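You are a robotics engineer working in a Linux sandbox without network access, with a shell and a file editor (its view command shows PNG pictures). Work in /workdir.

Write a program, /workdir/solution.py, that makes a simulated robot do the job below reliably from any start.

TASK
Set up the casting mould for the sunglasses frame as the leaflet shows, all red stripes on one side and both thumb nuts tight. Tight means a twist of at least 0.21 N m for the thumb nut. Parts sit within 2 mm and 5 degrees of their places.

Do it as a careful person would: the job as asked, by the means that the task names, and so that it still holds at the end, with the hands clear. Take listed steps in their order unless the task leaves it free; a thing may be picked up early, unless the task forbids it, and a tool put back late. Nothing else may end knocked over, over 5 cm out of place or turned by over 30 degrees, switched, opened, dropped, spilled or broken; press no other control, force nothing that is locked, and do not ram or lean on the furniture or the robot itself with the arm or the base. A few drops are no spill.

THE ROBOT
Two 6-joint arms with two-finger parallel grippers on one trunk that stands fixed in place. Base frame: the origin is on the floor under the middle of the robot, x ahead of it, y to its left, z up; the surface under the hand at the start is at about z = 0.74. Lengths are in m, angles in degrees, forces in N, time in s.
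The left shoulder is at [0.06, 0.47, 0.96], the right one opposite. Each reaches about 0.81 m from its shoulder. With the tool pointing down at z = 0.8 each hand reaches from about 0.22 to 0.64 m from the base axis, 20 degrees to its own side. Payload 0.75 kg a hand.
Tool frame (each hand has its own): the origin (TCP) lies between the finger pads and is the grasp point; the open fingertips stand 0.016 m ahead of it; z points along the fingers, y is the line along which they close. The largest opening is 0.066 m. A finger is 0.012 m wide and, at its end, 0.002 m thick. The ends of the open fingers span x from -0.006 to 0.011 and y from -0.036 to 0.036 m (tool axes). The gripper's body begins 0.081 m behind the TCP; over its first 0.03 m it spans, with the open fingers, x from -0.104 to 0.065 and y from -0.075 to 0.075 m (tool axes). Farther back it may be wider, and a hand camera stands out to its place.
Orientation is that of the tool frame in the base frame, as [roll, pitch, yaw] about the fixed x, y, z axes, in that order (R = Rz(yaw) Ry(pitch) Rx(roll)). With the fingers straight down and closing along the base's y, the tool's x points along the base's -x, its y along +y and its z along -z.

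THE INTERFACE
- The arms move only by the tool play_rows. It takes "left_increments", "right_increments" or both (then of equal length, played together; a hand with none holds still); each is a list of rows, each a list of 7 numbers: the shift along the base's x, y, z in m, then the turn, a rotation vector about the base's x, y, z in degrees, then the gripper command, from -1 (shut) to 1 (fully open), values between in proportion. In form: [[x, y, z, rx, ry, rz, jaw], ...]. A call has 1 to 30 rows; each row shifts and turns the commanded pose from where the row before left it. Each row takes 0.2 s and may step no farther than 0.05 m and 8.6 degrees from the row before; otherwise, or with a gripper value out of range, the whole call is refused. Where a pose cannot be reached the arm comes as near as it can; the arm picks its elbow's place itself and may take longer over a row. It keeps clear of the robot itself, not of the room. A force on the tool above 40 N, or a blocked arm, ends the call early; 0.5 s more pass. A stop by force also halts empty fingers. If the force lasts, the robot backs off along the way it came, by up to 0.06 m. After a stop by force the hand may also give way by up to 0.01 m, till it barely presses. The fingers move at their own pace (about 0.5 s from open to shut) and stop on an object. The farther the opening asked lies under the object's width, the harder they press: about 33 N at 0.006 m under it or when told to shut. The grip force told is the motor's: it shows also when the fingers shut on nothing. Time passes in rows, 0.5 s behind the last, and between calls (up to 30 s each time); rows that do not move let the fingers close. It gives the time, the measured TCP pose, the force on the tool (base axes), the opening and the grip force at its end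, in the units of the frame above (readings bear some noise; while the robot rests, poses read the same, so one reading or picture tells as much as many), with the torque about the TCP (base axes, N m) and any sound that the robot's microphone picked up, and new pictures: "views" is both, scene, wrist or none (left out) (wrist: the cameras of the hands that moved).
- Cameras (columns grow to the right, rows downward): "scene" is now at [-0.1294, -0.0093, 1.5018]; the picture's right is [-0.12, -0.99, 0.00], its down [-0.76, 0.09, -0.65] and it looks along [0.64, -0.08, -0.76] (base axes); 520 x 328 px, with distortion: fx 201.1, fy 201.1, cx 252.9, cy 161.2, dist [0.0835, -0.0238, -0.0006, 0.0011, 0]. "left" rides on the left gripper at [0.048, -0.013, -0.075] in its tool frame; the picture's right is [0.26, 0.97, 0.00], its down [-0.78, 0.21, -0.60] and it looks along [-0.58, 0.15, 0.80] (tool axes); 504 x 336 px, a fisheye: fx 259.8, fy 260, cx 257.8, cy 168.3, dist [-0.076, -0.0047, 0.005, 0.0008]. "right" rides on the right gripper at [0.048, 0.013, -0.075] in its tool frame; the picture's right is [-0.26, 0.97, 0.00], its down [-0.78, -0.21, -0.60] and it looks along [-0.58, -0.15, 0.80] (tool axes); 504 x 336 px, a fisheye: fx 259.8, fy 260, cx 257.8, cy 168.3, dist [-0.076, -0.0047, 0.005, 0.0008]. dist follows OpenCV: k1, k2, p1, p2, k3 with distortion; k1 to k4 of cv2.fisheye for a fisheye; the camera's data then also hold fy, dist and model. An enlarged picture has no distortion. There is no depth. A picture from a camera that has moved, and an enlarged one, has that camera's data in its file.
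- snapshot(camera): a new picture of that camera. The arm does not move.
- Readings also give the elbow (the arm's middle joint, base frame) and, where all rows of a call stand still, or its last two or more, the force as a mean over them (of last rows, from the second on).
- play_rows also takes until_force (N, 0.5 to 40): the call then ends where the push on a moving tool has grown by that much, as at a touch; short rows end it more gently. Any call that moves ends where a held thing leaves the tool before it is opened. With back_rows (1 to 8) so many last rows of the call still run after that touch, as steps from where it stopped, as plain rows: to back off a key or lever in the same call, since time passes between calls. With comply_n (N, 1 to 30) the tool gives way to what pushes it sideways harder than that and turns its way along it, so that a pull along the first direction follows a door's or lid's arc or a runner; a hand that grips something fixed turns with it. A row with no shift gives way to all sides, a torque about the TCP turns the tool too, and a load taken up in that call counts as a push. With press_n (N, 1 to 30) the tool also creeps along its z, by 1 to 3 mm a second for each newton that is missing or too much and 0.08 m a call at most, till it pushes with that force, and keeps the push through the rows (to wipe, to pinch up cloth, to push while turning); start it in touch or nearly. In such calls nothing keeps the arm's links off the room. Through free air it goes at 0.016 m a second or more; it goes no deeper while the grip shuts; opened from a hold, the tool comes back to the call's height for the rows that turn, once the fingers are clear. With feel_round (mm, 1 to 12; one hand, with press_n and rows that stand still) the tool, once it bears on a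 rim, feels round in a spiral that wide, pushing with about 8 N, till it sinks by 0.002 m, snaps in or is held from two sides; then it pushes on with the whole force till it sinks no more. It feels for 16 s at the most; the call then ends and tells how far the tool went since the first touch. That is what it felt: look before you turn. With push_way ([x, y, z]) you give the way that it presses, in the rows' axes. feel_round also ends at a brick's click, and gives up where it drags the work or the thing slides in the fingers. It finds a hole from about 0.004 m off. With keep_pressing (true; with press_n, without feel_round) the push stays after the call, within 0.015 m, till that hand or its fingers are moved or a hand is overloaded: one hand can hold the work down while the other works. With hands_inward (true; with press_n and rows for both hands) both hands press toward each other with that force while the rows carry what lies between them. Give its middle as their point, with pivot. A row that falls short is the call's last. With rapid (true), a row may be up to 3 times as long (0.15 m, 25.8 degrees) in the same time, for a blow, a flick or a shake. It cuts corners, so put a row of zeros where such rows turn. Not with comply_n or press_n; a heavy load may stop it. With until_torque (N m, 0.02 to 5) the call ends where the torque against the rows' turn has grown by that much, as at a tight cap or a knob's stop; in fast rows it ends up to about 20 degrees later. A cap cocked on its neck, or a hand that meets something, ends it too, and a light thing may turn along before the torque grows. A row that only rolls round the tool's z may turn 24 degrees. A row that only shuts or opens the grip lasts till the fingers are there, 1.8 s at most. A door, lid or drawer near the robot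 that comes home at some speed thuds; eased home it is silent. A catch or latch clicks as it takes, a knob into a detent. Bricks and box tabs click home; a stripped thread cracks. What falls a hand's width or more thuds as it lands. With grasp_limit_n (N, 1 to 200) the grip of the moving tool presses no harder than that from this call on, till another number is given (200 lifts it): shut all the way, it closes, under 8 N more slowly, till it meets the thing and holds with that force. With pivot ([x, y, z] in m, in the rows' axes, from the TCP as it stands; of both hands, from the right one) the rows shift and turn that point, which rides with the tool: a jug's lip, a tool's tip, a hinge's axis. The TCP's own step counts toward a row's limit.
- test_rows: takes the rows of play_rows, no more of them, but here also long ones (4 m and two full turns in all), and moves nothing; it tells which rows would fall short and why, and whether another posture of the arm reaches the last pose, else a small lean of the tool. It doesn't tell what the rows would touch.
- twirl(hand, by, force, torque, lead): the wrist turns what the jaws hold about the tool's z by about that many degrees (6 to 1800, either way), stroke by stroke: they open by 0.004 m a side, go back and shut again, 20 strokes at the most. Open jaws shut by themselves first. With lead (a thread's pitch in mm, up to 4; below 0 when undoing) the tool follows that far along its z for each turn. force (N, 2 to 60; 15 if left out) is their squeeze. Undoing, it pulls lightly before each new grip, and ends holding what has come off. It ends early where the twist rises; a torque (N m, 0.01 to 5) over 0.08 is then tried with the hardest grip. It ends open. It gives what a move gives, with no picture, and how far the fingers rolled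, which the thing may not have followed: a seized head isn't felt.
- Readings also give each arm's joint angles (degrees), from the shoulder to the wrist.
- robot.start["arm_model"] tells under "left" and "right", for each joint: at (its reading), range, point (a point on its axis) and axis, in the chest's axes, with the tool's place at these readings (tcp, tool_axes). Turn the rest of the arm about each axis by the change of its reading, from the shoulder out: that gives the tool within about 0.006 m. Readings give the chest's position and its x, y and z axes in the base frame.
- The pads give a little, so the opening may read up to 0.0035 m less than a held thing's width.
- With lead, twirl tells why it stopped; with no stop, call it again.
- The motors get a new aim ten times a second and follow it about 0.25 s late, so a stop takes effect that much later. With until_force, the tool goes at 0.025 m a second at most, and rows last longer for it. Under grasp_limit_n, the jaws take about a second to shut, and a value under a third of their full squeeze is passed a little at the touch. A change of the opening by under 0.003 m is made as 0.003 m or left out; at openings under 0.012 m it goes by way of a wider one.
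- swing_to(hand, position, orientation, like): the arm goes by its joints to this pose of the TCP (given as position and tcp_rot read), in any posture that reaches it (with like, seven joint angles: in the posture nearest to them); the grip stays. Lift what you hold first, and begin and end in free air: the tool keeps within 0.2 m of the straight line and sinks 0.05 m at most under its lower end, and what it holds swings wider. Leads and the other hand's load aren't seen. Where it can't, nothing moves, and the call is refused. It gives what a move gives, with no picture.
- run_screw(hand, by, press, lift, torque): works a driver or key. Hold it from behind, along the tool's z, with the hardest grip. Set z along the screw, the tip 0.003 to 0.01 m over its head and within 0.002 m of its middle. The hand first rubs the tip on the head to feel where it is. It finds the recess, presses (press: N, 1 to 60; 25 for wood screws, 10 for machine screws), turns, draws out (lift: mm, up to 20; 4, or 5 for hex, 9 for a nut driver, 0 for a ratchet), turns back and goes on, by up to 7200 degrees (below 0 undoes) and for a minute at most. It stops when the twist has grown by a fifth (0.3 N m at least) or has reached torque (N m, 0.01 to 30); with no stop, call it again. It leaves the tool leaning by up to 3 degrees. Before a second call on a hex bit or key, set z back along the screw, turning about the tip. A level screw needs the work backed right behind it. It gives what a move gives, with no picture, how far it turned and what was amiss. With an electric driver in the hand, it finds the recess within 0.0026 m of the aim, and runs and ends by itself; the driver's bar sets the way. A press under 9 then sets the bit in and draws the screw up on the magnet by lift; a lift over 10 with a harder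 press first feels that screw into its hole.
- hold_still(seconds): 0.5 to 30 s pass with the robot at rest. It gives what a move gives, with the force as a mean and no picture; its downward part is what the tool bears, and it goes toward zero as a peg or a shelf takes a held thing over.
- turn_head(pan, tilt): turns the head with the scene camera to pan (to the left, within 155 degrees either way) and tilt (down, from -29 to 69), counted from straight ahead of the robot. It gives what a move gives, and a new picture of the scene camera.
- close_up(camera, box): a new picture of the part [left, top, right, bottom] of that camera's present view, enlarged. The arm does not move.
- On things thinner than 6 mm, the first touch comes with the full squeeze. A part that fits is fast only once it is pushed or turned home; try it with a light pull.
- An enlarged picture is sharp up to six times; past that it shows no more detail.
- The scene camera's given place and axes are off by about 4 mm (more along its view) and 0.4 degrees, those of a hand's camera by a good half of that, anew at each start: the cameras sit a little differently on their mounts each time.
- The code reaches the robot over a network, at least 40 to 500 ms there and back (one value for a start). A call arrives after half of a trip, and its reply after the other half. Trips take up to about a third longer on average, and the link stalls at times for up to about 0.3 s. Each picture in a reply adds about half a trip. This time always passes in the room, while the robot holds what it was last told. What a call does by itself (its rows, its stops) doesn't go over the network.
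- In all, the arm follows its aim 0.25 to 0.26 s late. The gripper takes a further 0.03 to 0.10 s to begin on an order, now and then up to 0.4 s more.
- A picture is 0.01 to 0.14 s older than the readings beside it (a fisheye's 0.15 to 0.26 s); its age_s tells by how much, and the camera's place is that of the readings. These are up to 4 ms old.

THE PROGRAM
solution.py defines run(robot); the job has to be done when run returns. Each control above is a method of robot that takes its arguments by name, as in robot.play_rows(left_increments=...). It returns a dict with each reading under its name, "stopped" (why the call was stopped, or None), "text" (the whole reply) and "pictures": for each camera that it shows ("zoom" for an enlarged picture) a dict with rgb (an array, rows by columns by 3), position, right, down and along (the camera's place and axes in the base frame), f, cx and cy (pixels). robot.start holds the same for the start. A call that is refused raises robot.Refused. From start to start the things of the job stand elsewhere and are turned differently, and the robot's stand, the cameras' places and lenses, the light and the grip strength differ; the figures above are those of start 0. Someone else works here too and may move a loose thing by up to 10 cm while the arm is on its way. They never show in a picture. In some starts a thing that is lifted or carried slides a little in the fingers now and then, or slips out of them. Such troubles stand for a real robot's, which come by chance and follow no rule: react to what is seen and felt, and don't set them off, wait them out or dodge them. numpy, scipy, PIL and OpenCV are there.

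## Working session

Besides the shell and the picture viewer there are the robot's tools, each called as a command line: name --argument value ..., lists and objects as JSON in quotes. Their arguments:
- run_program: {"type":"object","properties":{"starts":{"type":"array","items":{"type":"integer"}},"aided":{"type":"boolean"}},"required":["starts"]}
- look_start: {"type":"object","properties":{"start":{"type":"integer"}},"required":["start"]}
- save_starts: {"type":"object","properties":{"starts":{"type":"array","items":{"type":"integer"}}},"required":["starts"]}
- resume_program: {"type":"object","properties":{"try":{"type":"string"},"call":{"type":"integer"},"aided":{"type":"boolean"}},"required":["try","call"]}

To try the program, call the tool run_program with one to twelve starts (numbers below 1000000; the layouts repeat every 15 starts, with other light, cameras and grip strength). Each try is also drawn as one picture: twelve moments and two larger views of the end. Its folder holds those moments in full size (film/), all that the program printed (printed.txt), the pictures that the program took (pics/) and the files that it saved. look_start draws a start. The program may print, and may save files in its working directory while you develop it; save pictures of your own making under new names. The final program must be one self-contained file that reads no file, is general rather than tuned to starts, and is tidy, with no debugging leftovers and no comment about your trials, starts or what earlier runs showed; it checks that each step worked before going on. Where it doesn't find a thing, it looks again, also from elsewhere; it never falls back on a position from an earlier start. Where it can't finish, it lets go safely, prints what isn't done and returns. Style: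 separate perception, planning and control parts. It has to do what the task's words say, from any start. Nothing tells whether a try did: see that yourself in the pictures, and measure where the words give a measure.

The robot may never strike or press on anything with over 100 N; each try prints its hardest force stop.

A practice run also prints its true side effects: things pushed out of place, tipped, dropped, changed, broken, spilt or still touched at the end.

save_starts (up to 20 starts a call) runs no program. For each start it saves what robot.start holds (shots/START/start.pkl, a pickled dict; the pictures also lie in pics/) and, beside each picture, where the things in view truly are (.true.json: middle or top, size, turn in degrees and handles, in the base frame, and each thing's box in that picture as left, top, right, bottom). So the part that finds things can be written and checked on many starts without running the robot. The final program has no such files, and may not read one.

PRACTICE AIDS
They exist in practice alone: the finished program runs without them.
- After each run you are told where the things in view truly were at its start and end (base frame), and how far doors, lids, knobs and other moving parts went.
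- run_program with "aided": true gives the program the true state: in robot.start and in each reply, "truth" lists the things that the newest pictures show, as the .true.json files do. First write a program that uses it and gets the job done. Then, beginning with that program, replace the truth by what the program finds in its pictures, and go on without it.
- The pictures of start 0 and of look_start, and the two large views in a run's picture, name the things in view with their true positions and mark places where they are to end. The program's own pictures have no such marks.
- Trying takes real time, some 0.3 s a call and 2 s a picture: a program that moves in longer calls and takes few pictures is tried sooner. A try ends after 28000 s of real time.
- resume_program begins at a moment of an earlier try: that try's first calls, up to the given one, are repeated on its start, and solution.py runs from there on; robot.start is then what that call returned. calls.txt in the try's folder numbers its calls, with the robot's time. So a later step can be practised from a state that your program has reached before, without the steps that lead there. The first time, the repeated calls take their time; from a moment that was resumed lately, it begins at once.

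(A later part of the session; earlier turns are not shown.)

View /workdir/v/a.png

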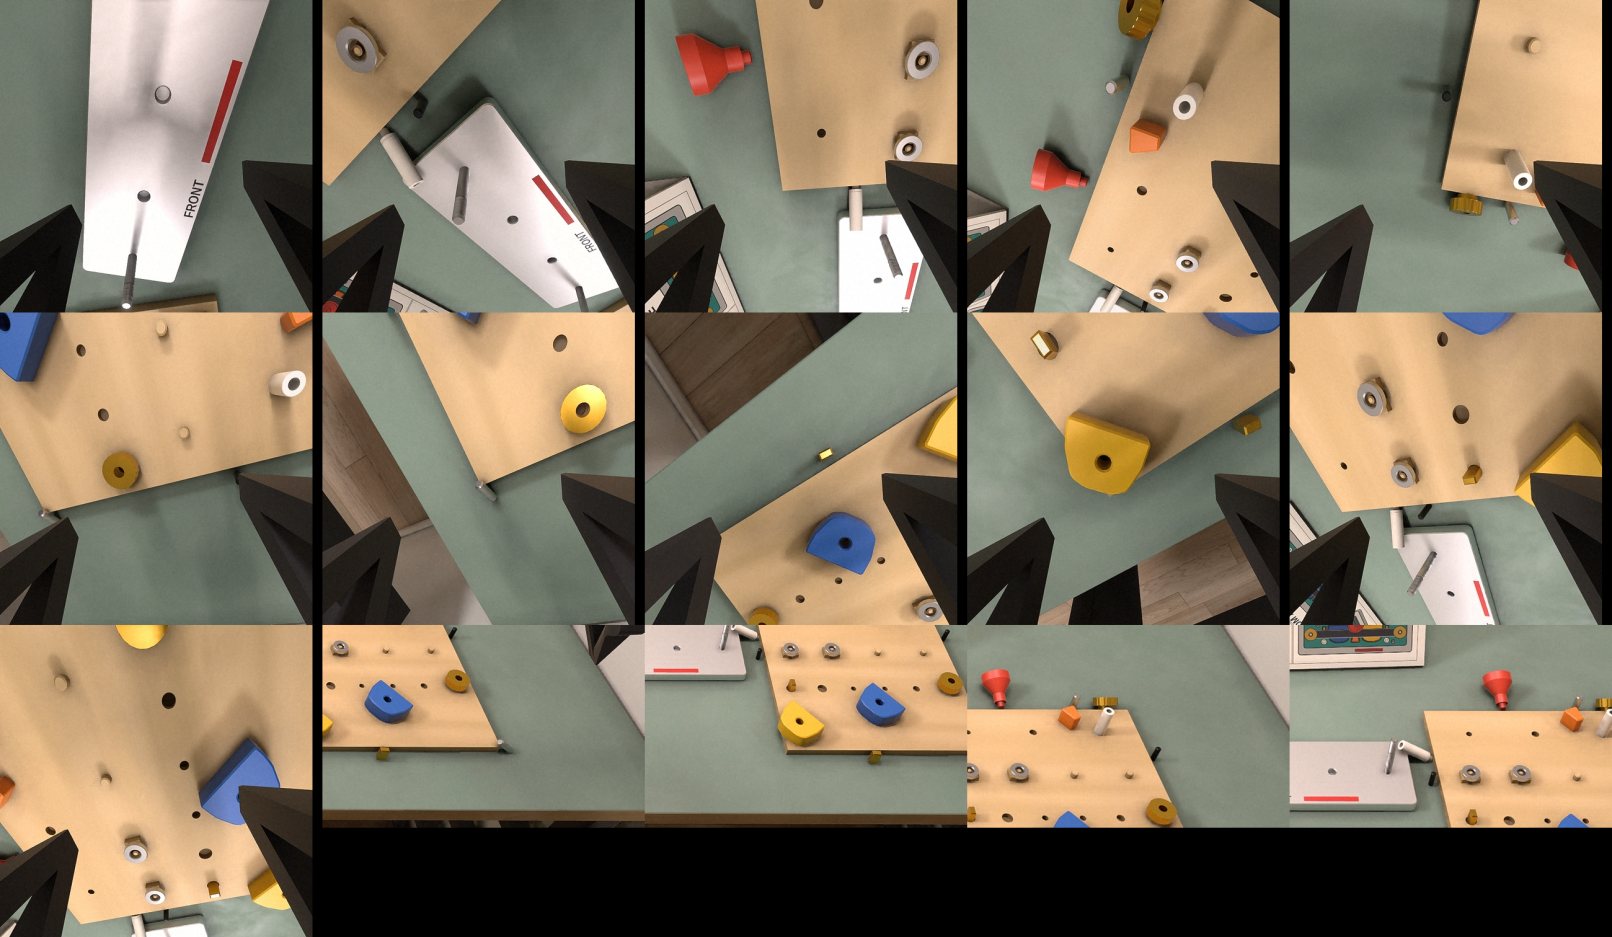

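run_program --starts '[0,1,2,3,5,7,8,9,11,12,13,14]' --aided true

```text
start 0: the program ran to its end; ended at 112 s after 65 calls; force stops 0; side effects: none; picture: runs/014_start0/film.png
truly, at the start (base frame, m): cavity plate middle [0.435, 0.284, 0.766], turned -105.0 degrees; cover plate middle [0.529, 0.258, 0.765], turned -105.0 degrees; clamp bar middle [0.606, 0.237, 0.763], turned -105.0 degrees; blue lens core middle [0.607, -0.424, 0.763], turned 152.0 degrees; yellow lens core middle [0.407, -0.251, 0.763], turned -90.0 degrees; nose core middle [0.569, -0.207, 0.763], turned 34.0 degrees; hinge insert middle [0.464, -0.223, 0.756], turned -90.0 degrees; guide pin middle [0.464, -0.305, 0.756], turned -90.0 degrees; thick washer middle [0.521, -0.233, 0.761], turned -90.0 degrees; hinge insert middle [0.367, -0.288, 0.751], turned -149.0 degrees; guide pin middle [0.366, -0.247, 0.751], turned -177.0 degrees; thick washer middle [0.521, -0.289, 0.761], turned -90.0 degrees; vent riser middle [0.45, -0.459, 0.762], turned -7.0 degrees; pouring funnel middle [0.587, -0.325, 0.767], turned -90.0 degrees; thumb nut middle [0.547, -0.384, 0.759], turned 96.0 degrees; thumb nut middle [0.45, -0.344, 0.759], turned -130.0 degrees
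truly, at the end (base frame, m): cavity plate middle [0.435, 0.284, 0.766], turned -105.0 degrees; cover plate middle [0.529, 0.258, 0.765], turned -105.0 degrees; clamp bar middle [0.606, 0.237, 0.763], turned -105.0 degrees; blue lens core middle [0.607, -0.424, 0.763], turned 152.0 degrees; yellow lens core middle [0.407, -0.251, 0.763], turned -90.0 degrees; nose core middle [0.569, -0.207, 0.763], turned 34.0 degrees; hinge insert middle [0.464, -0.223, 0.756], turned -90.0 degrees; guide pin middle [0.464, -0.305, 0.756], turned -90.0 degrees; thick washer middle [0.521, -0.233, 0.761], turned -90.0 degrees; vent riser middle [0.632, -0.25, 0.762], turned -142.0 degrees; hinge insert middle [0.367, -0.288, 0.751], turned -149.0 degrees; core pin middle [0.628, -0.306, 0.754], turned -135.0 degrees; thick washer middle [0.521, -0.289, 0.761], turned -90.0 degrees; vent riser middle [0.45, -0.459, 0.762], turned -7.0 degrees; pouring funnel middle [0.587, -0.325, 0.767], turned -90.0 degrees; thumb nut middle [0.547, -0.384, 0.759], turned 96.0 degrees

start 1: the program ran to its end; ended at 124 s after 72 calls; force stops 0; side effects: none; picture: runs/014_start1/film.png
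truly, at the start (base frame, m): cavity plate middle [0.354, 0.198, 0.766], turned -97.0 degrees; cover plate middle [0.45, 0.187, 0.765], turned -97.0 degrees; clamp bar middle [0.53, 0.178, 0.763], turned -97.0 degrees; blue lens core middle [0.423, -0.496, 0.763], turned -104.0 degrees; yellow lens core middle [0.343, -0.264, 0.763], turned -126.0 degrees; nose core middle [0.33, -0.366, 0.763], turned 4.0 degrees; hinge insert middle [0.435, -0.231, 0.745], turned 38.0 degrees; core pin middle [0.478, -0.506, 0.751], turned 45.0 degrees; vent riser middle [0.537, -0.297, 0.767], turned -90.0 degrees; hinge insert middle [0.402, -0.242, 0.751], turned -98.0 degrees; guide pin middle [0.414, -0.396, 0.756], turned -90.0 degrees; core pin middle [0.378, -0.506, 0.752], turned 75.0 degrees; thick washer middle [0.471, -0.339, 0.761], turned -90.0 degrees; vent riser middle [0.583, -0.452, 0.762], turned -39.0 degrees; pouring funnel middle [0.583, -0.336, 0.762], turned -70.0 degrees; thumb nut middle [0.549, -0.497, 0.759], turned -156.0 degrees
truly, at the end (base frame, m): cavity plate middle [0.354, 0.198, 0.766], turned -97.0 degrees; cover plate middle [0.45, 0.187, 0.765], turned -97.0 degrees; clamp bar middle [0.53, 0.178, 0.763], turned -97.0 degrees; blue lens core middle [0.423, -0.496, 0.763], turned -104.0 degrees; yellow lens core middle [0.343, -0.264, 0.763], turned -126.0 degrees; nose core middle [0.33, -0.366, 0.763], turned 4.0 degrees; hinge insert middle [0.435, -0.231, 0.745], turned 38.0 degrees; guide pin middle [0.578, -0.377, 0.751], turned 98.0 degrees; core pin middle [0.478, -0.506, 0.751], turned 45.0 degrees; thick washer middle [0.471, -0.283, 0.761], turned -90.0 degrees; vent riser middle [0.537, -0.297, 0.767], turned -90.0 degrees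; hinge insert middle [0.402, -0.242, 0.751], turned -98.0 degrees; guide pin middle [0.414, -0.396, 0.756], turned -90.0 degrees; core pin middle [0.378, -0.506, 0.752], turned 75.0 degrees; thick washer middle [0.471, -0.339, 0.761], turned -90.0 degrees; vent riser middle [0.583, -0.452, 0.762], turned -39.0 degrees

start 2: the program ran to its end; ended at 124 s after 70 calls; force stops 0; side effects: none; picture: runs/014_start2/film.png
truly, at the start (base frame, m): cavity plate middle [0.392, 0.245, 0.766], turned -82.0 degrees; cover plate middle [0.488, 0.258, 0.765], turned -82.0 degrees; clamp bar middle [0.567, 0.27, 0.763], turned -82.0 degrees; blue lens core middle [0.343, -0.399, 0.763], turned 93.0 degrees; yellow lens core middle [0.343, -0.272, 0.763], turned 87.0 degrees; nose core middle [0.537, -0.201, 0.763], turned -86.0 degrees; hinge insert middle [0.34, -0.193, 0.751], turned -75.0 degrees; thick washer middle [0.471, -0.233, 0.761], turned -90.0 degrees; vent riser middle [0.537, -0.247, 0.767], turned -90.0 degrees; hinge insert middle [0.388, -0.191, 0.751], turned 104.0 degrees; guide pin middle [0.458, -0.455, 0.751], turned -149.0 degrees; core pin middle [0.414, -0.428, 0.759], turned -90.0 degrees; thick washer middle [0.471, -0.289, 0.761], turned -90.0 degrees; vent riser middle [0.597, -0.454, 0.746], turned -96.0 degrees; pouring funnel middle [0.537, -0.325, 0.767], turned -90.0 degrees; thumb nut middle [0.547, -0.381, 0.759], turned 4.0 degrees
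truly, at the end (base frame, m): cavity plate middle [0.392, 0.245, 0.766], turned -82.0 degrees; cover plate middle [0.488, 0.258, 0.765], turned -82.0 degrees; clamp bar middle [0.567, 0.27, 0.763], turned -82.0 degrees; blue lens core middle [0.343, -0.399, 0.763], turned 93.0 degrees; yellow lens core middle [0.343, -0.272, 0.763], turned 87.0 degrees; nose core middle [0.537, -0.201, 0.763], turned -86.0 degrees; hinge insert middle [0.34, -0.193, 0.751], turned -75.0 degrees; core pin middle [0.582, -0.374, 0.754], turned 110.0 degrees; thick washer middle [0.471, -0.233, 0.761], turned -90.0 degrees; vent riser middle [0.537, -0.247, 0.767], turned -90.0 degrees; hinge insert middle [0.388, -0.191, 0.751], turned 104.0 degrees; thick washer middle [0.471, -0.289, 0.761], turned -90.0 degrees; vent riser middle [0.597, -0.454, 0.746], turned -96.0 degrees; pouring funnel middle [0.537, -0.325, 0.767], turned -90.0 degrees; thumb nut middle [0.547, -0.381, 0.759], turned 4.0 degrees; thumb nut middle [0.352, -0.344, 0.759], turned -99.0 degrees

start 3: the program ran to its end; ended at 102 s after 63 calls; force stops 0; side effects: none; picture: runs/014_start3/film.png
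truly, at the start (base frame, m): cavity plate middle [0.506, 0.233, 0.766], turned -91.0 degrees; cover plate middle [0.603, 0.232, 0.765], turned -91.0 degrees; clamp bar middle [0.683, 0.231, 0.763], turned -91.0 degrees; blue lens core middle [0.474, -0.376, 0.763], turned 35.0 degrees; yellow lens core middle [0.462, -0.251, 0.763], turned -90.0 degrees; nose core middle [0.498, -0.409, 0.763], turned -137.0 degrees; hinge insert middle [0.493, -0.19, 0.751], turned -125.0 degrees; core pin middle [0.502, -0.458, 0.754], turned -30.0 degrees; thick washer middle [0.576, -0.233, 0.761], turned -90.0 degrees; vent riser middle [0.696, -0.193, 0.762], turned -26.0 degrees; hinge insert middle [0.519, -0.264, 0.756], turned -90.0 degrees; core pin middle [0.713, -0.242, 0.754], turned 163.0 degrees; thick washer middle [0.576, -0.289, 0.761], turned -90.0 degrees; vent riser middle [0.553, -0.457, 0.762], turned -153.0 degrees; pouring funnel middle [0.642, -0.325, 0.767], turned -90.0 degrees; thumb nut middle [0.554, -0.35, 0.759], turned 36.0 degrees
truly, at the end (base frame, m): cavity plate middle [0.506, 0.233, 0.766], turned -91.0 degrees; cover plate middle [0.603, 0.232, 0.765], turned -91.0 degrees; clamp bar middle [0.683, 0.231, 0.763], turned -91.0 degrees; blue lens core middle [0.474, -0.376, 0.763], turned 35.0 degrees; yellow lens core middle [0.462, -0.251, 0.763], turned -90.0 degrees; nose core middle [0.498, -0.409, 0.763], turned -137.0 degrees; hinge insert middle [0.493, -0.19, 0.751], turned -125.0 degrees; guide pin middle [0.585, -0.193, 0.751], turned 141.0 degrees; core pin middle [0.502, -0.458, 0.754], turned -30.0 degrees; thick washer middle [0.576, -0.233, 0.761], turned -90.0 degrees; vent riser middle [0.696, -0.193, 0.762], turned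 -26.0 degrees; hinge insert middle [0.519, -0.264, 0.756], turned -90.0 degrees; guide pin middle [0.519, -0.346, 0.756], turned -90.0 degrees; core pin middle [0.713, -0.242, 0.754], turned 163.0 degrees; thick washer middle [0.576, -0.289, 0.761], turned -90.0 degrees; vent riser middle [0.553, -0.457, 0.762], turned -153.0 degrees

start 5: the program ran to its end; ended at 118 s after 70 calls; force stops 0; side effects: none; picture: runs/014_start5/film.png
truly, at the start (base frame, m): cavity plate middle [0.424, 0.258, 0.766], turned -100.0 degrees; cover plate middle [0.519, 0.242, 0.765], turned -100.0 degrees; clamp bar middle [0.598, 0.228, 0.763], turned -100.0 degrees; blue lens core middle [0.364, -0.425, 0.76], turned 65.0 degrees; yellow lens core middle [0.405, -0.236, 0.763], turned 31.0 degrees; nose core middle [0.499, -0.481, 0.747], turned 152.0 degrees; hinge insert middle [0.365, -0.325, 0.751], turned -17.0 degrees; core pin middle [0.464, -0.387, 0.759], turned -90.0 degrees; thick washer middle [0.521, -0.233, 0.761], turned -90.0 degrees; vent riser middle [0.554, -0.19, 0.762], turned -87.0 degrees; hinge insert middle [0.486, -0.191, 0.751], turned -115.0 degrees; core pin middle [0.558, -0.457, 0.754], turned 21.0 degrees; vent riser middle [0.587, -0.403, 0.767], turned -90.0 degrees; pouring funnel middle [0.633, -0.313, 0.762], turned -157.0 degrees; thumb nut middle [0.634, -0.388, 0.752], turned -115.0 degrees; thumb nut middle [0.517, -0.375, 0.759], turned 10.0 degrees
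truly, at the end (base frame, m): cavity plate middle [0.424, 0.258, 0.766], turned -100.0 degrees; cover plate middle [0.519, 0.242, 0.765], turned -100.0 degrees; clamp bar middle [0.598, 0.228, 0.763], turned -100.0 degrees; blue lens core middle [0.364, -0.425, 0.76], turned 65.0 degrees; yellow lens core middle [0.405, -0.236, 0.763], turned 31.0 degrees; nose core middle [0.499, -0.481, 0.747], turned 152.0 degrees; hinge insert middle [0.365, -0.325, 0.751], turned -17.0 degrees; guide pin middle [0.446, -0.459, 0.751], turned -62.0 degrees; core pin middle [0.464, -0.387, 0.759], turned -90.0 degrees; thick washer middle [0.521, -0.233, 0.761], turned -90.0 degrees; vent riser middle [0.554, -0.19, 0.762], turned -87.0 degrees; hinge insert middle [0.486, -0.191, 0.751], turned -115.0 degrees; guide pin middle [0.464, -0.346, 0.756], turned -90.0 degrees; thick washer middle [0.521, -0.289, 0.761], turned -90.0 degrees; vent riser middle [0.587, -0.403, 0.767], turned -90.0 degrees; pouring funnel middle [0.633, -0.313, 0.762], turned -157.0 degrees

start 7: the program ran to its end; ended at 136 s after 75 calls; force stops 0; side effects: none; picture: runs/014_start7/film.png
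truly, at the start (base frame, m): cavity plate middle [0.446, 0.26, 0.766], turned -81.0 degrees; cover plate middle [0.542, 0.274, 0.765], turned -81.0 degrees; clamp bar middle [0.621, 0.286, 0.763], turned -81.0 degrees; blue lens core middle [0.5, -0.463, 0.758], turned 180.0 degrees; yellow lens core middle [0.41, -0.311, 0.763], turned 82.0 degrees; nose core middle [0.649, -0.252, 0.747], turned -77.0 degrees; hinge insert middle [0.366, -0.446, 0.751], turned 76.0 degrees; guide pin middle [0.367, -0.285, 0.751], turned -19.0 degrees; core pin middle [0.464, -0.387, 0.759], turned -90.0 degrees; thick washer middle [0.521, -0.233, 0.761], turned -90.0 degrees; vent riser middle [0.647, -0.402, 0.746], turned -84.0 degrees; hinge insert middle [0.464, -0.264, 0.756], turned -90.0 degrees; guide pin middle [0.464, -0.346, 0.756], turned -90.0 degrees; core pin middle [0.497, -0.193, 0.754], turned -99.0 degrees; thick washer middle [0.521, -0.289, 0.761], turned -90.0 degrees; vent riser middle [0.587, -0.403, 0.767], turned -90.0 degrees
truly, at the end (base frame, m): cavity plate middle [0.446, 0.26, 0.766], turned -81.0 degrees; cover plate middle [0.542, 0.274, 0.765], turned -81.0 degrees; clamp bar middle [0.621, 0.286, 0.763], turned -81.0 degrees; blue lens core middle [0.5, -0.463, 0.758], turned 180.0 degrees; yellow lens core middle [0.41, -0.311, 0.763], turned 82.0 degrees; nose core middle [0.649, -0.252, 0.747], turned -77.0 degrees; core pin middle [0.464, -0.387, 0.759], turned -90.0 degrees; thick washer middle [0.521, -0.233, 0.761], turned -90.0 degrees; vent riser middle [0.647, -0.402, 0.746], turned -84.0 degrees; hinge insert middle [0.464, -0.264, 0.756], turned -90.0 degrees; guide pin middle [0.464, -0.346, 0.756], turned -90.0 degrees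; core pin middle [0.497, -0.193, 0.754], turned -99.0 degrees; thick washer middle [0.521, -0.289, 0.761], turned -90.0 degrees; vent riser middle [0.587, -0.403, 0.767], turned -90.0 degrees; pouring funnel middle [0.587, -0.325, 0.767], turned -90.0 degrees; thumb nut middle [0.586, -0.443, 0.759], turned 132.0 degrees

start 8: the program ran to its end; ended at 160 s after 73 calls; force stops 0; side effects: none; picture: runs/014_start8/film.png
truly, at the start (base frame, m): cavity plate middle [0.445, 0.233, 0.766], turned -90.0 degrees; cover plate middle [0.542, 0.234, 0.765], turned -90.0 degrees; clamp bar middle [0.622, 0.234, 0.763], turned -90.0 degrees; blue lens core middle [0.389, -0.394, 0.763], turned 147.0 degrees; yellow lens core middle [0.466, -0.364, 0.763], turned 97.0 degrees; nose core middle [0.655, -0.257, 0.747], turned -59.0 degrees; hinge insert middle [0.464, -0.223, 0.756], turned -90.0 degrees; guide pin middle [0.396, -0.456, 0.751], turned 134.0 degrees; core pin middle [0.365, -0.22, 0.754], turned -64.0 degrees; thick washer middle [0.521, -0.233, 0.761], turned -90.0 degrees; vent riser middle [0.634, -0.179, 0.746], turned -29.0 degrees; hinge insert middle [0.409, -0.193, 0.751], turned -97.0 degrees; guide pin middle [0.428, -0.458, 0.751], turned -151.0 degrees; core pin middle [0.556, -0.457, 0.751], turned -173.0 degrees; vent riser middle [0.633, -0.33, 0.762], turned 65.0 degrees; pouring funnel middle [0.501, -0.48, 0.752], turned -113.0 degrees
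truly, at the end (base frame, m): cavity plate middle [0.445, 0.233, 0.766], turned -90.0 degrees; cover plate middle [0.542, 0.234, 0.765], turned -90.0 degrees; clamp bar middle [0.622, 0.234, 0.763], turned -90.0 degrees; blue lens core middle [0.389, -0.394, 0.763], turned 147.0 degrees; yellow lens core middle [0.466, -0.364, 0.763], turned 97.0 degrees; nose core middle [0.655, -0.257, 0.747], turned -59.0 degrees; hinge insert middle [0.464, -0.223, 0.756], turned -90.0 degrees; core pin middle [0.365, -0.22, 0.754], turned -64.0 degrees; thick washer middle [0.521, -0.233, 0.761], turned -90.0 degrees; vent riser middle [0.634, -0.179, 0.746], turned -29.0 degrees; hinge insert middle [0.409, -0.193, 0.751], turned -97.0 degrees; thick washer middle [0.521, -0.289, 0.761], turned -90.0 degrees; vent riser middle [0.633, -0.33, 0.762], turned 65.0 degrees; pouring funnel middle [0.501, -0.48, 0.752], turned -113.0 degrees; thumb nut middle [0.609, -0.42, 0.759], turned -31.0 degrees; thumb nut middle [0.396, -0.306, 0.759], turned -173.0 degrees

start 9: the program ran to its end; ended at 149 s after 72 calls; force stops 0; side effects: none; picture: runs/014_start9/film.png
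truly, at the start (base frame, m): cavity plate middle [0.434, 0.229, 0.766], turned -66.0 degrees; cover plate middle [0.522, 0.269, 0.765], turned -66.0 degrees; clamp bar middle [0.595, 0.301, 0.763], turned -66.0 degrees; blue lens core middle [0.407, -0.399, 0.763], turned -90.0 degrees; yellow lens core middle [0.392, -0.212, 0.763], turned 48.0 degrees; nose core middle [0.389, -0.471, 0.747], turned 150.0 degrees; hinge insert middle [0.367, -0.264, 0.751], turned -107.0 degrees; core pin middle [0.364, -0.347, 0.754], turned -83.0 degrees; thick washer middle [0.521, -0.233, 0.761], turned -90.0 degrees; vent riser middle [0.573, -0.184, 0.746], turned 129.0 degrees; guide pin middle [0.468, -0.457, 0.751], turned 133.0 degrees; thick washer middle [0.521, -0.289, 0.761], turned -90.0 degrees; vent riser middle [0.527, -0.473, 0.746], turned 179.0 degrees; pouring funnel middle [0.631, -0.247, 0.762], turned 63.0 degrees; thumb nut middle [0.633, -0.377, 0.752], turned -134.0 degrees; thumb nut middle [0.529, -0.376, 0.759], turned 8.0 degrees
truly, at the end (base frame, m): cavity plate middle [0.434, 0.229, 0.766], turned -66.0 degrees; cover plate middle [0.522, 0.269, 0.765], turned -66.0 degrees; clamp bar middle [0.595, 0.301, 0.763], turned -66.0 degrees; blue lens core middle [0.407, -0.399, 0.763], turned -90.0 degrees; yellow lens core middle [0.392, -0.212, 0.763], turned 48.0 degrees; nose core middle [0.389, -0.471, 0.747], turned 150.0 degrees; hinge insert middle [0.367, -0.264, 0.751], turned -107.0 degrees; guide pin middle [0.464, -0.305, 0.756], turned -90.0 degrees; thick washer middle [0.521, -0.233, 0.761], turned -90.0 degrees; vent riser middle [0.573, -0.184, 0.746], turned 129.0 degrees; hinge insert middle [0.634, -0.335, 0.751],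 turned -79.0 degrees; core pin middle [0.614, -0.193, 0.754], turned -179.0 degrees; thick washer middle [0.521, -0.289, 0.761], turned -90.0 degrees; vent riser middle [0.527, -0.473, 0.746], turned 179.0 degrees; pouring funnel middle [0.631, -0.247, 0.762], turned 63.0 degrees; thumb nut middle [0.633, -0.377, 0.752], turned -134.0 degrees

start 11: the program ran to its end; ended at 114 s after 60 calls; force stops 0; side effects: none; picture: runs/014_start11/film.png
truly, at the start (base frame, m): cavity plate middle [0.482, 0.224, 0.766], turned -106.0 degrees; cover plate middle [0.575, 0.197, 0.765], turned -106.0 degrees; clamp bar middle [0.651, 0.174, 0.763], turned -106.0 degrees; blue lens core middle [0.496, -0.403, 0.763], turned 49.0 degrees; yellow lens core middle [0.457, -0.301, 0.763], turned -90.0 degrees; nose core middle [0.467, -0.521, 0.75], turned -5.0 degrees; hinge insert middle [0.417, -0.262, 0.751], turned 81.0 degrees; guide pin middle [0.514, -0.355, 0.756], turned -90.0 degrees; core pin middle [0.416, -0.303, 0.754], turned 45.0 degrees; thick washer middle [0.571, -0.283, 0.761], turned -90.0 degrees; vent riser middle [0.48, -0.226, 0.746], turned 3.0 degrees; guide pin middle [0.421, -0.386, 0.751], turned -88.0 degrees; core pin middle [0.416, -0.426, 0.754], turned -120.0 degrees; thick washer middle [0.571, -0.339, 0.761], turned -90.0 degrees; vent riser middle [0.637, -0.453, 0.767], turned -90.0 degrees; pouring funnel middle [0.683, -0.384, 0.762], turned 135.0 degrees
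truly, at the end (base frame, m): cavity plate middle [0.482, 0.224, 0.766], turned -106.0 degrees; cover plate middle [0.575, 0.197, 0.765], turned -106.0 degrees; clamp bar middle [0.651, 0.174, 0.763], turned -106.0 degrees; blue lens core middle [0.496, -0.403, 0.763], turned 49.0 degrees; yellow lens core middle [0.457, -0.301, 0.763], turned -90.0 degrees; nose core middle [0.467, -0.521, 0.75], turned -5.0 degrees; guide pin middle [0.514, -0.355, 0.756], turned -90.0 degrees; core pin middle [0.416, -0.303, 0.754], turned 45.0 degrees; thick washer middle [0.571, -0.283, 0.761], turned -90.0 degrees; vent riser middle [0.48, -0.226, 0.746], turned 3.0 degrees; core pin middle [0.416, -0.426, 0.754], turned -120.0 degrees; thick washer middle [0.571, -0.339, 0.761], turned -90.0 degrees; vent riser middle [0.637, -0.453, 0.767], turned -90.0 degrees; pouring funnel middle [0.683, -0.384, 0.762], turned 135.0 degrees; thumb nut middle [0.632, -0.328, 0.759], turned -61.0 degrees; thumb nut middle [0.649, -0.258, 0.759], turned 165.0 degrees

start 12: the program ran to its end; ended at 121 s after 67 calls; force stops 0; side effects: none; picture: runs/014_start12/film.png
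truly, at the start (base frame, m): cavity plate middle [0.504, 0.232, 0.766], turned -101.0 degrees; cover plate middle [0.599, 0.212, 0.765], turned -101.0 degrees; clamp bar middle [0.678, 0.197, 0.763], turned -101.0 degrees; blue lens core middle [0.457, -0.449, 0.763], turned -90.0 degrees; yellow lens core middle [0.462, -0.315, 0.763], turned -176.0 degrees; nose core middle [0.501, -0.228, 0.75], turned 140.0 degrees; vent riser middle [0.637, -0.297, 0.767], turned -90.0 degrees; thick washer middle [0.571, -0.339, 0.761], turned -90.0 degrees; vent riser middle [0.681, -0.499, 0.762], turned 101.0 degrees; pouring funnel middle [0.557, -0.524, 0.752], turned -6.0 degrees; thumb nut middle [0.633, -0.456, 0.759], turned -110.0 degrees; thumb nut middle [0.413, -0.389, 0.75], turned 91.0 degrees; bolster plate middle [0.579, -0.095, 0.775], turned -90.0 degrees; right mould parts board middle [0.549, -0.375, 0.751], turned -90.0 degrees; left mould parts board middle [0.588, 0.215, 0.749], turned -101.0 degrees
truly, at the end (base frame, m): cavity plate middle [0.504, 0.232, 0.766], turned -101.0 degrees; cover plate middle [0.599, 0.212, 0.765], turned -101.0 degrees; clamp bar middle [0.678, 0.197, 0.763], turned -101.0 degrees; blue lens core middle [0.457, -0.449, 0.763], turned -90.0 degrees; yellow lens core middle [0.462, -0.315, 0.763], turned -176.0 degrees; nose core middle [0.501, -0.228, 0.75], turned 140.0 degrees; hinge insert middle [0.637, -0.235, 0.745], turned 115.0 degrees; thick washer middle [0.571, -0.283, 0.761], turned -90.0 degrees; vent riser middle [0.637, -0.297, 0.767], turned -90.0 degrees; hinge insert middle [0.581, -0.242, 0.751], turned -127.0 degrees; guide pin middle [0.514, -0.396, 0.756], turned -90.0 degrees; thick washer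 middle [0.571, -0.339, 0.761], turned -90.0 degrees; vent riser middle [0.681, -0.499, 0.762], turned 101.0 degrees; pouring funnel middle [0.557, -0.524, 0.752], turned -6.0 degrees; thumb nut middle [0.633, -0.456, 0.759], turned -110.0 degrees; thumb nut middle [0.413, -0.389, 0.75], turned 91.0 degrees

start 13: the program ran to its end; ended at 126 s after 73 calls; force stops 0; side effects: none; picture: runs/014_start13/film.png
truly, at the start (base frame, m): cavity plate middle [0.425, 0.246, 0.766], turned -93.0 degrees; cover plate middle [0.522, 0.241, 0.765], turned -93.0 degrees; clamp bar middle [0.602, 0.237, 0.763], turned -93.0 degrees; blue lens core middle [0.358, -0.368, 0.763], turned -117.0 degrees; yellow lens core middle [0.386, -0.212, 0.763], turned -1.0 degrees; nose core middle [0.456, -0.174, 0.75], turned -169.0 degrees; hinge insert middle [0.443, -0.224, 0.756], turned -90.0 degrees; core pin middle [0.628, -0.233, 0.754], turned -71.0 degrees; thick washer middle [0.5, -0.234, 0.761], turned -90.0 degrees; vent riser middle [0.527, -0.477, 0.746], turned -4.0 degrees; guide pin middle [0.442, -0.347, 0.756], turned -90.0 degrees; core pin middle [0.441, -0.429, 0.759], turned -90.0 degrees; thick washer middle [0.499, -0.29, 0.761], turned -90.0 degrees; vent riser middle [0.63, -0.443, 0.762], turned -38.0 degrees; pouring funnel middle [0.565, -0.326, 0.767], turned -90.0 degrees; thumb nut middle [0.55, -0.445, 0.759], turned -87.0 degrees
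truly, at the end (base frame, m): cavity plate middle [0.425, 0.246, 0.766], turned -93.0 degrees; cover plate middle [0.522, 0.241, 0.765], turned -93.0 degrees; clamp bar middle [0.602, 0.237, 0.763], turned -93.0 degrees; blue lens core middle [0.358, -0.368, 0.763], turned -117.0 degrees; yellow lens core middle [0.386, -0.212, 0.763], turned -1.0 degrees; nose core middle [0.456, -0.174, 0.75], turned -169.0 degrees; hinge insert middle [0.443, -0.224, 0.756], turned -90.0 degrees; guide pin middle [0.625, -0.265, 0.751], turned 25.0 degrees; core pin middle [0.628, -0.233, 0.754], turned -71.0 degrees; thick washer middle [0.5, -0.234, 0.761], turned -90.0 degrees; vent riser middle [0.527, -0.477, 0.746], turned -4.0 degrees; hinge insert middle [0.551, -0.191, 0.751], turned 110.0 degrees; guide pin middle [0.442, -0.347, 0.756], turned -90.0 degrees; thick washer middle [0.499, -0.29, 0.761], turned -90.0 degrees; vent riser middle [0.63, -0.443, 0.762], turned -38.0 degrees; pouring funnel middle [0.565, -0.326, 0.767], turned -90.0 degrees

start 14: the program ran to its end; ended at 138 s after 70 calls; force stops 0; side effects: none; picture: runs/014_start14/film.png
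truly, at the start (base frame, m): cavity plate middle [0.387, 0.249, 0.766], turned -79.0 degrees; cover plate middle [0.482, 0.268, 0.765], turned -79.0 degrees; clamp bar middle [0.561, 0.284, 0.763], turned -79.0 degrees; blue lens core middle [0.37, -0.447, 0.763], turned 74.0 degrees; yellow lens core middle [0.357, -0.251, 0.763], turned -90.0 degrees; nose core middle [0.468, -0.338, 0.763], turned 155.0 degrees; hinge insert middle [0.329, -0.19, 0.751], turned -64.0 degrees; guide pin middle [0.275, -0.069, 0.751], turned 1.0 degrees; core pin middle [0.414, -0.387, 0.759], turned -90.0 degrees; thick washer middle [0.471, -0.233, 0.761], turned -90.0 degrees; vent riser middle [0.537, -0.247, 0.767], turned -90.0 degrees; hinge insert middle [0.438, -0.19, 0.751], turned -104.0 degrees; guide pin middle [0.537, -0.187, 0.751], turned -5.0 degrees; core pin middle [0.425, -0.459, 0.754], turned 49.0 degrees; thick washer middle [0.471, -0.289, 0.761], turned -90.0 degrees; vent riser middle [0.458, -0.473, 0.746], turned 1.0 degrees
truly, at the end (base frame, m): cavity plate middle [0.387, 0.249, 0.766], turned -79.0 degrees; cover plate middle [0.482, 0.268, 0.765], turned -79.0 degrees; clamp bar middle [0.561, 0.284, 0.763], turned -79.0 degrees; blue lens core middle [0.37, -0.447, 0.763], turned 74.0 degrees; yellow lens core middle [0.357, -0.251, 0.763], turned -90.0 degrees; nose core middle [0.468, -0.338, 0.763], turned 155.0 degrees; hinge insert middle [0.329, -0.19, 0.751], turned -64.0 degrees; guide pin middle [0.275, -0.069, 0.751], turned 1.0 degrees; thick washer middle [0.471, -0.233, 0.761], turned -90.0 degrees; vent riser middle [0.537, -0.247, 0.767], turned -90.0 degrees; hinge insert middle [0.438, -0.19, 0.751], turned -104.0 degrees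; guide pin middle [0.537, -0.187, 0.751], turned -5.0 degrees; thick washer middle [0.471, -0.289, 0.761], turned -90.0 degrees; vent riser middle [0.458, -0.473, 0.746], turned 1.0 degrees; pouring funnel middle [0.581, -0.265, 0.762], turned 175.0 degrees; thumb nut middle [0.532, -0.461, 0.75], turned 71.0 degrees
```

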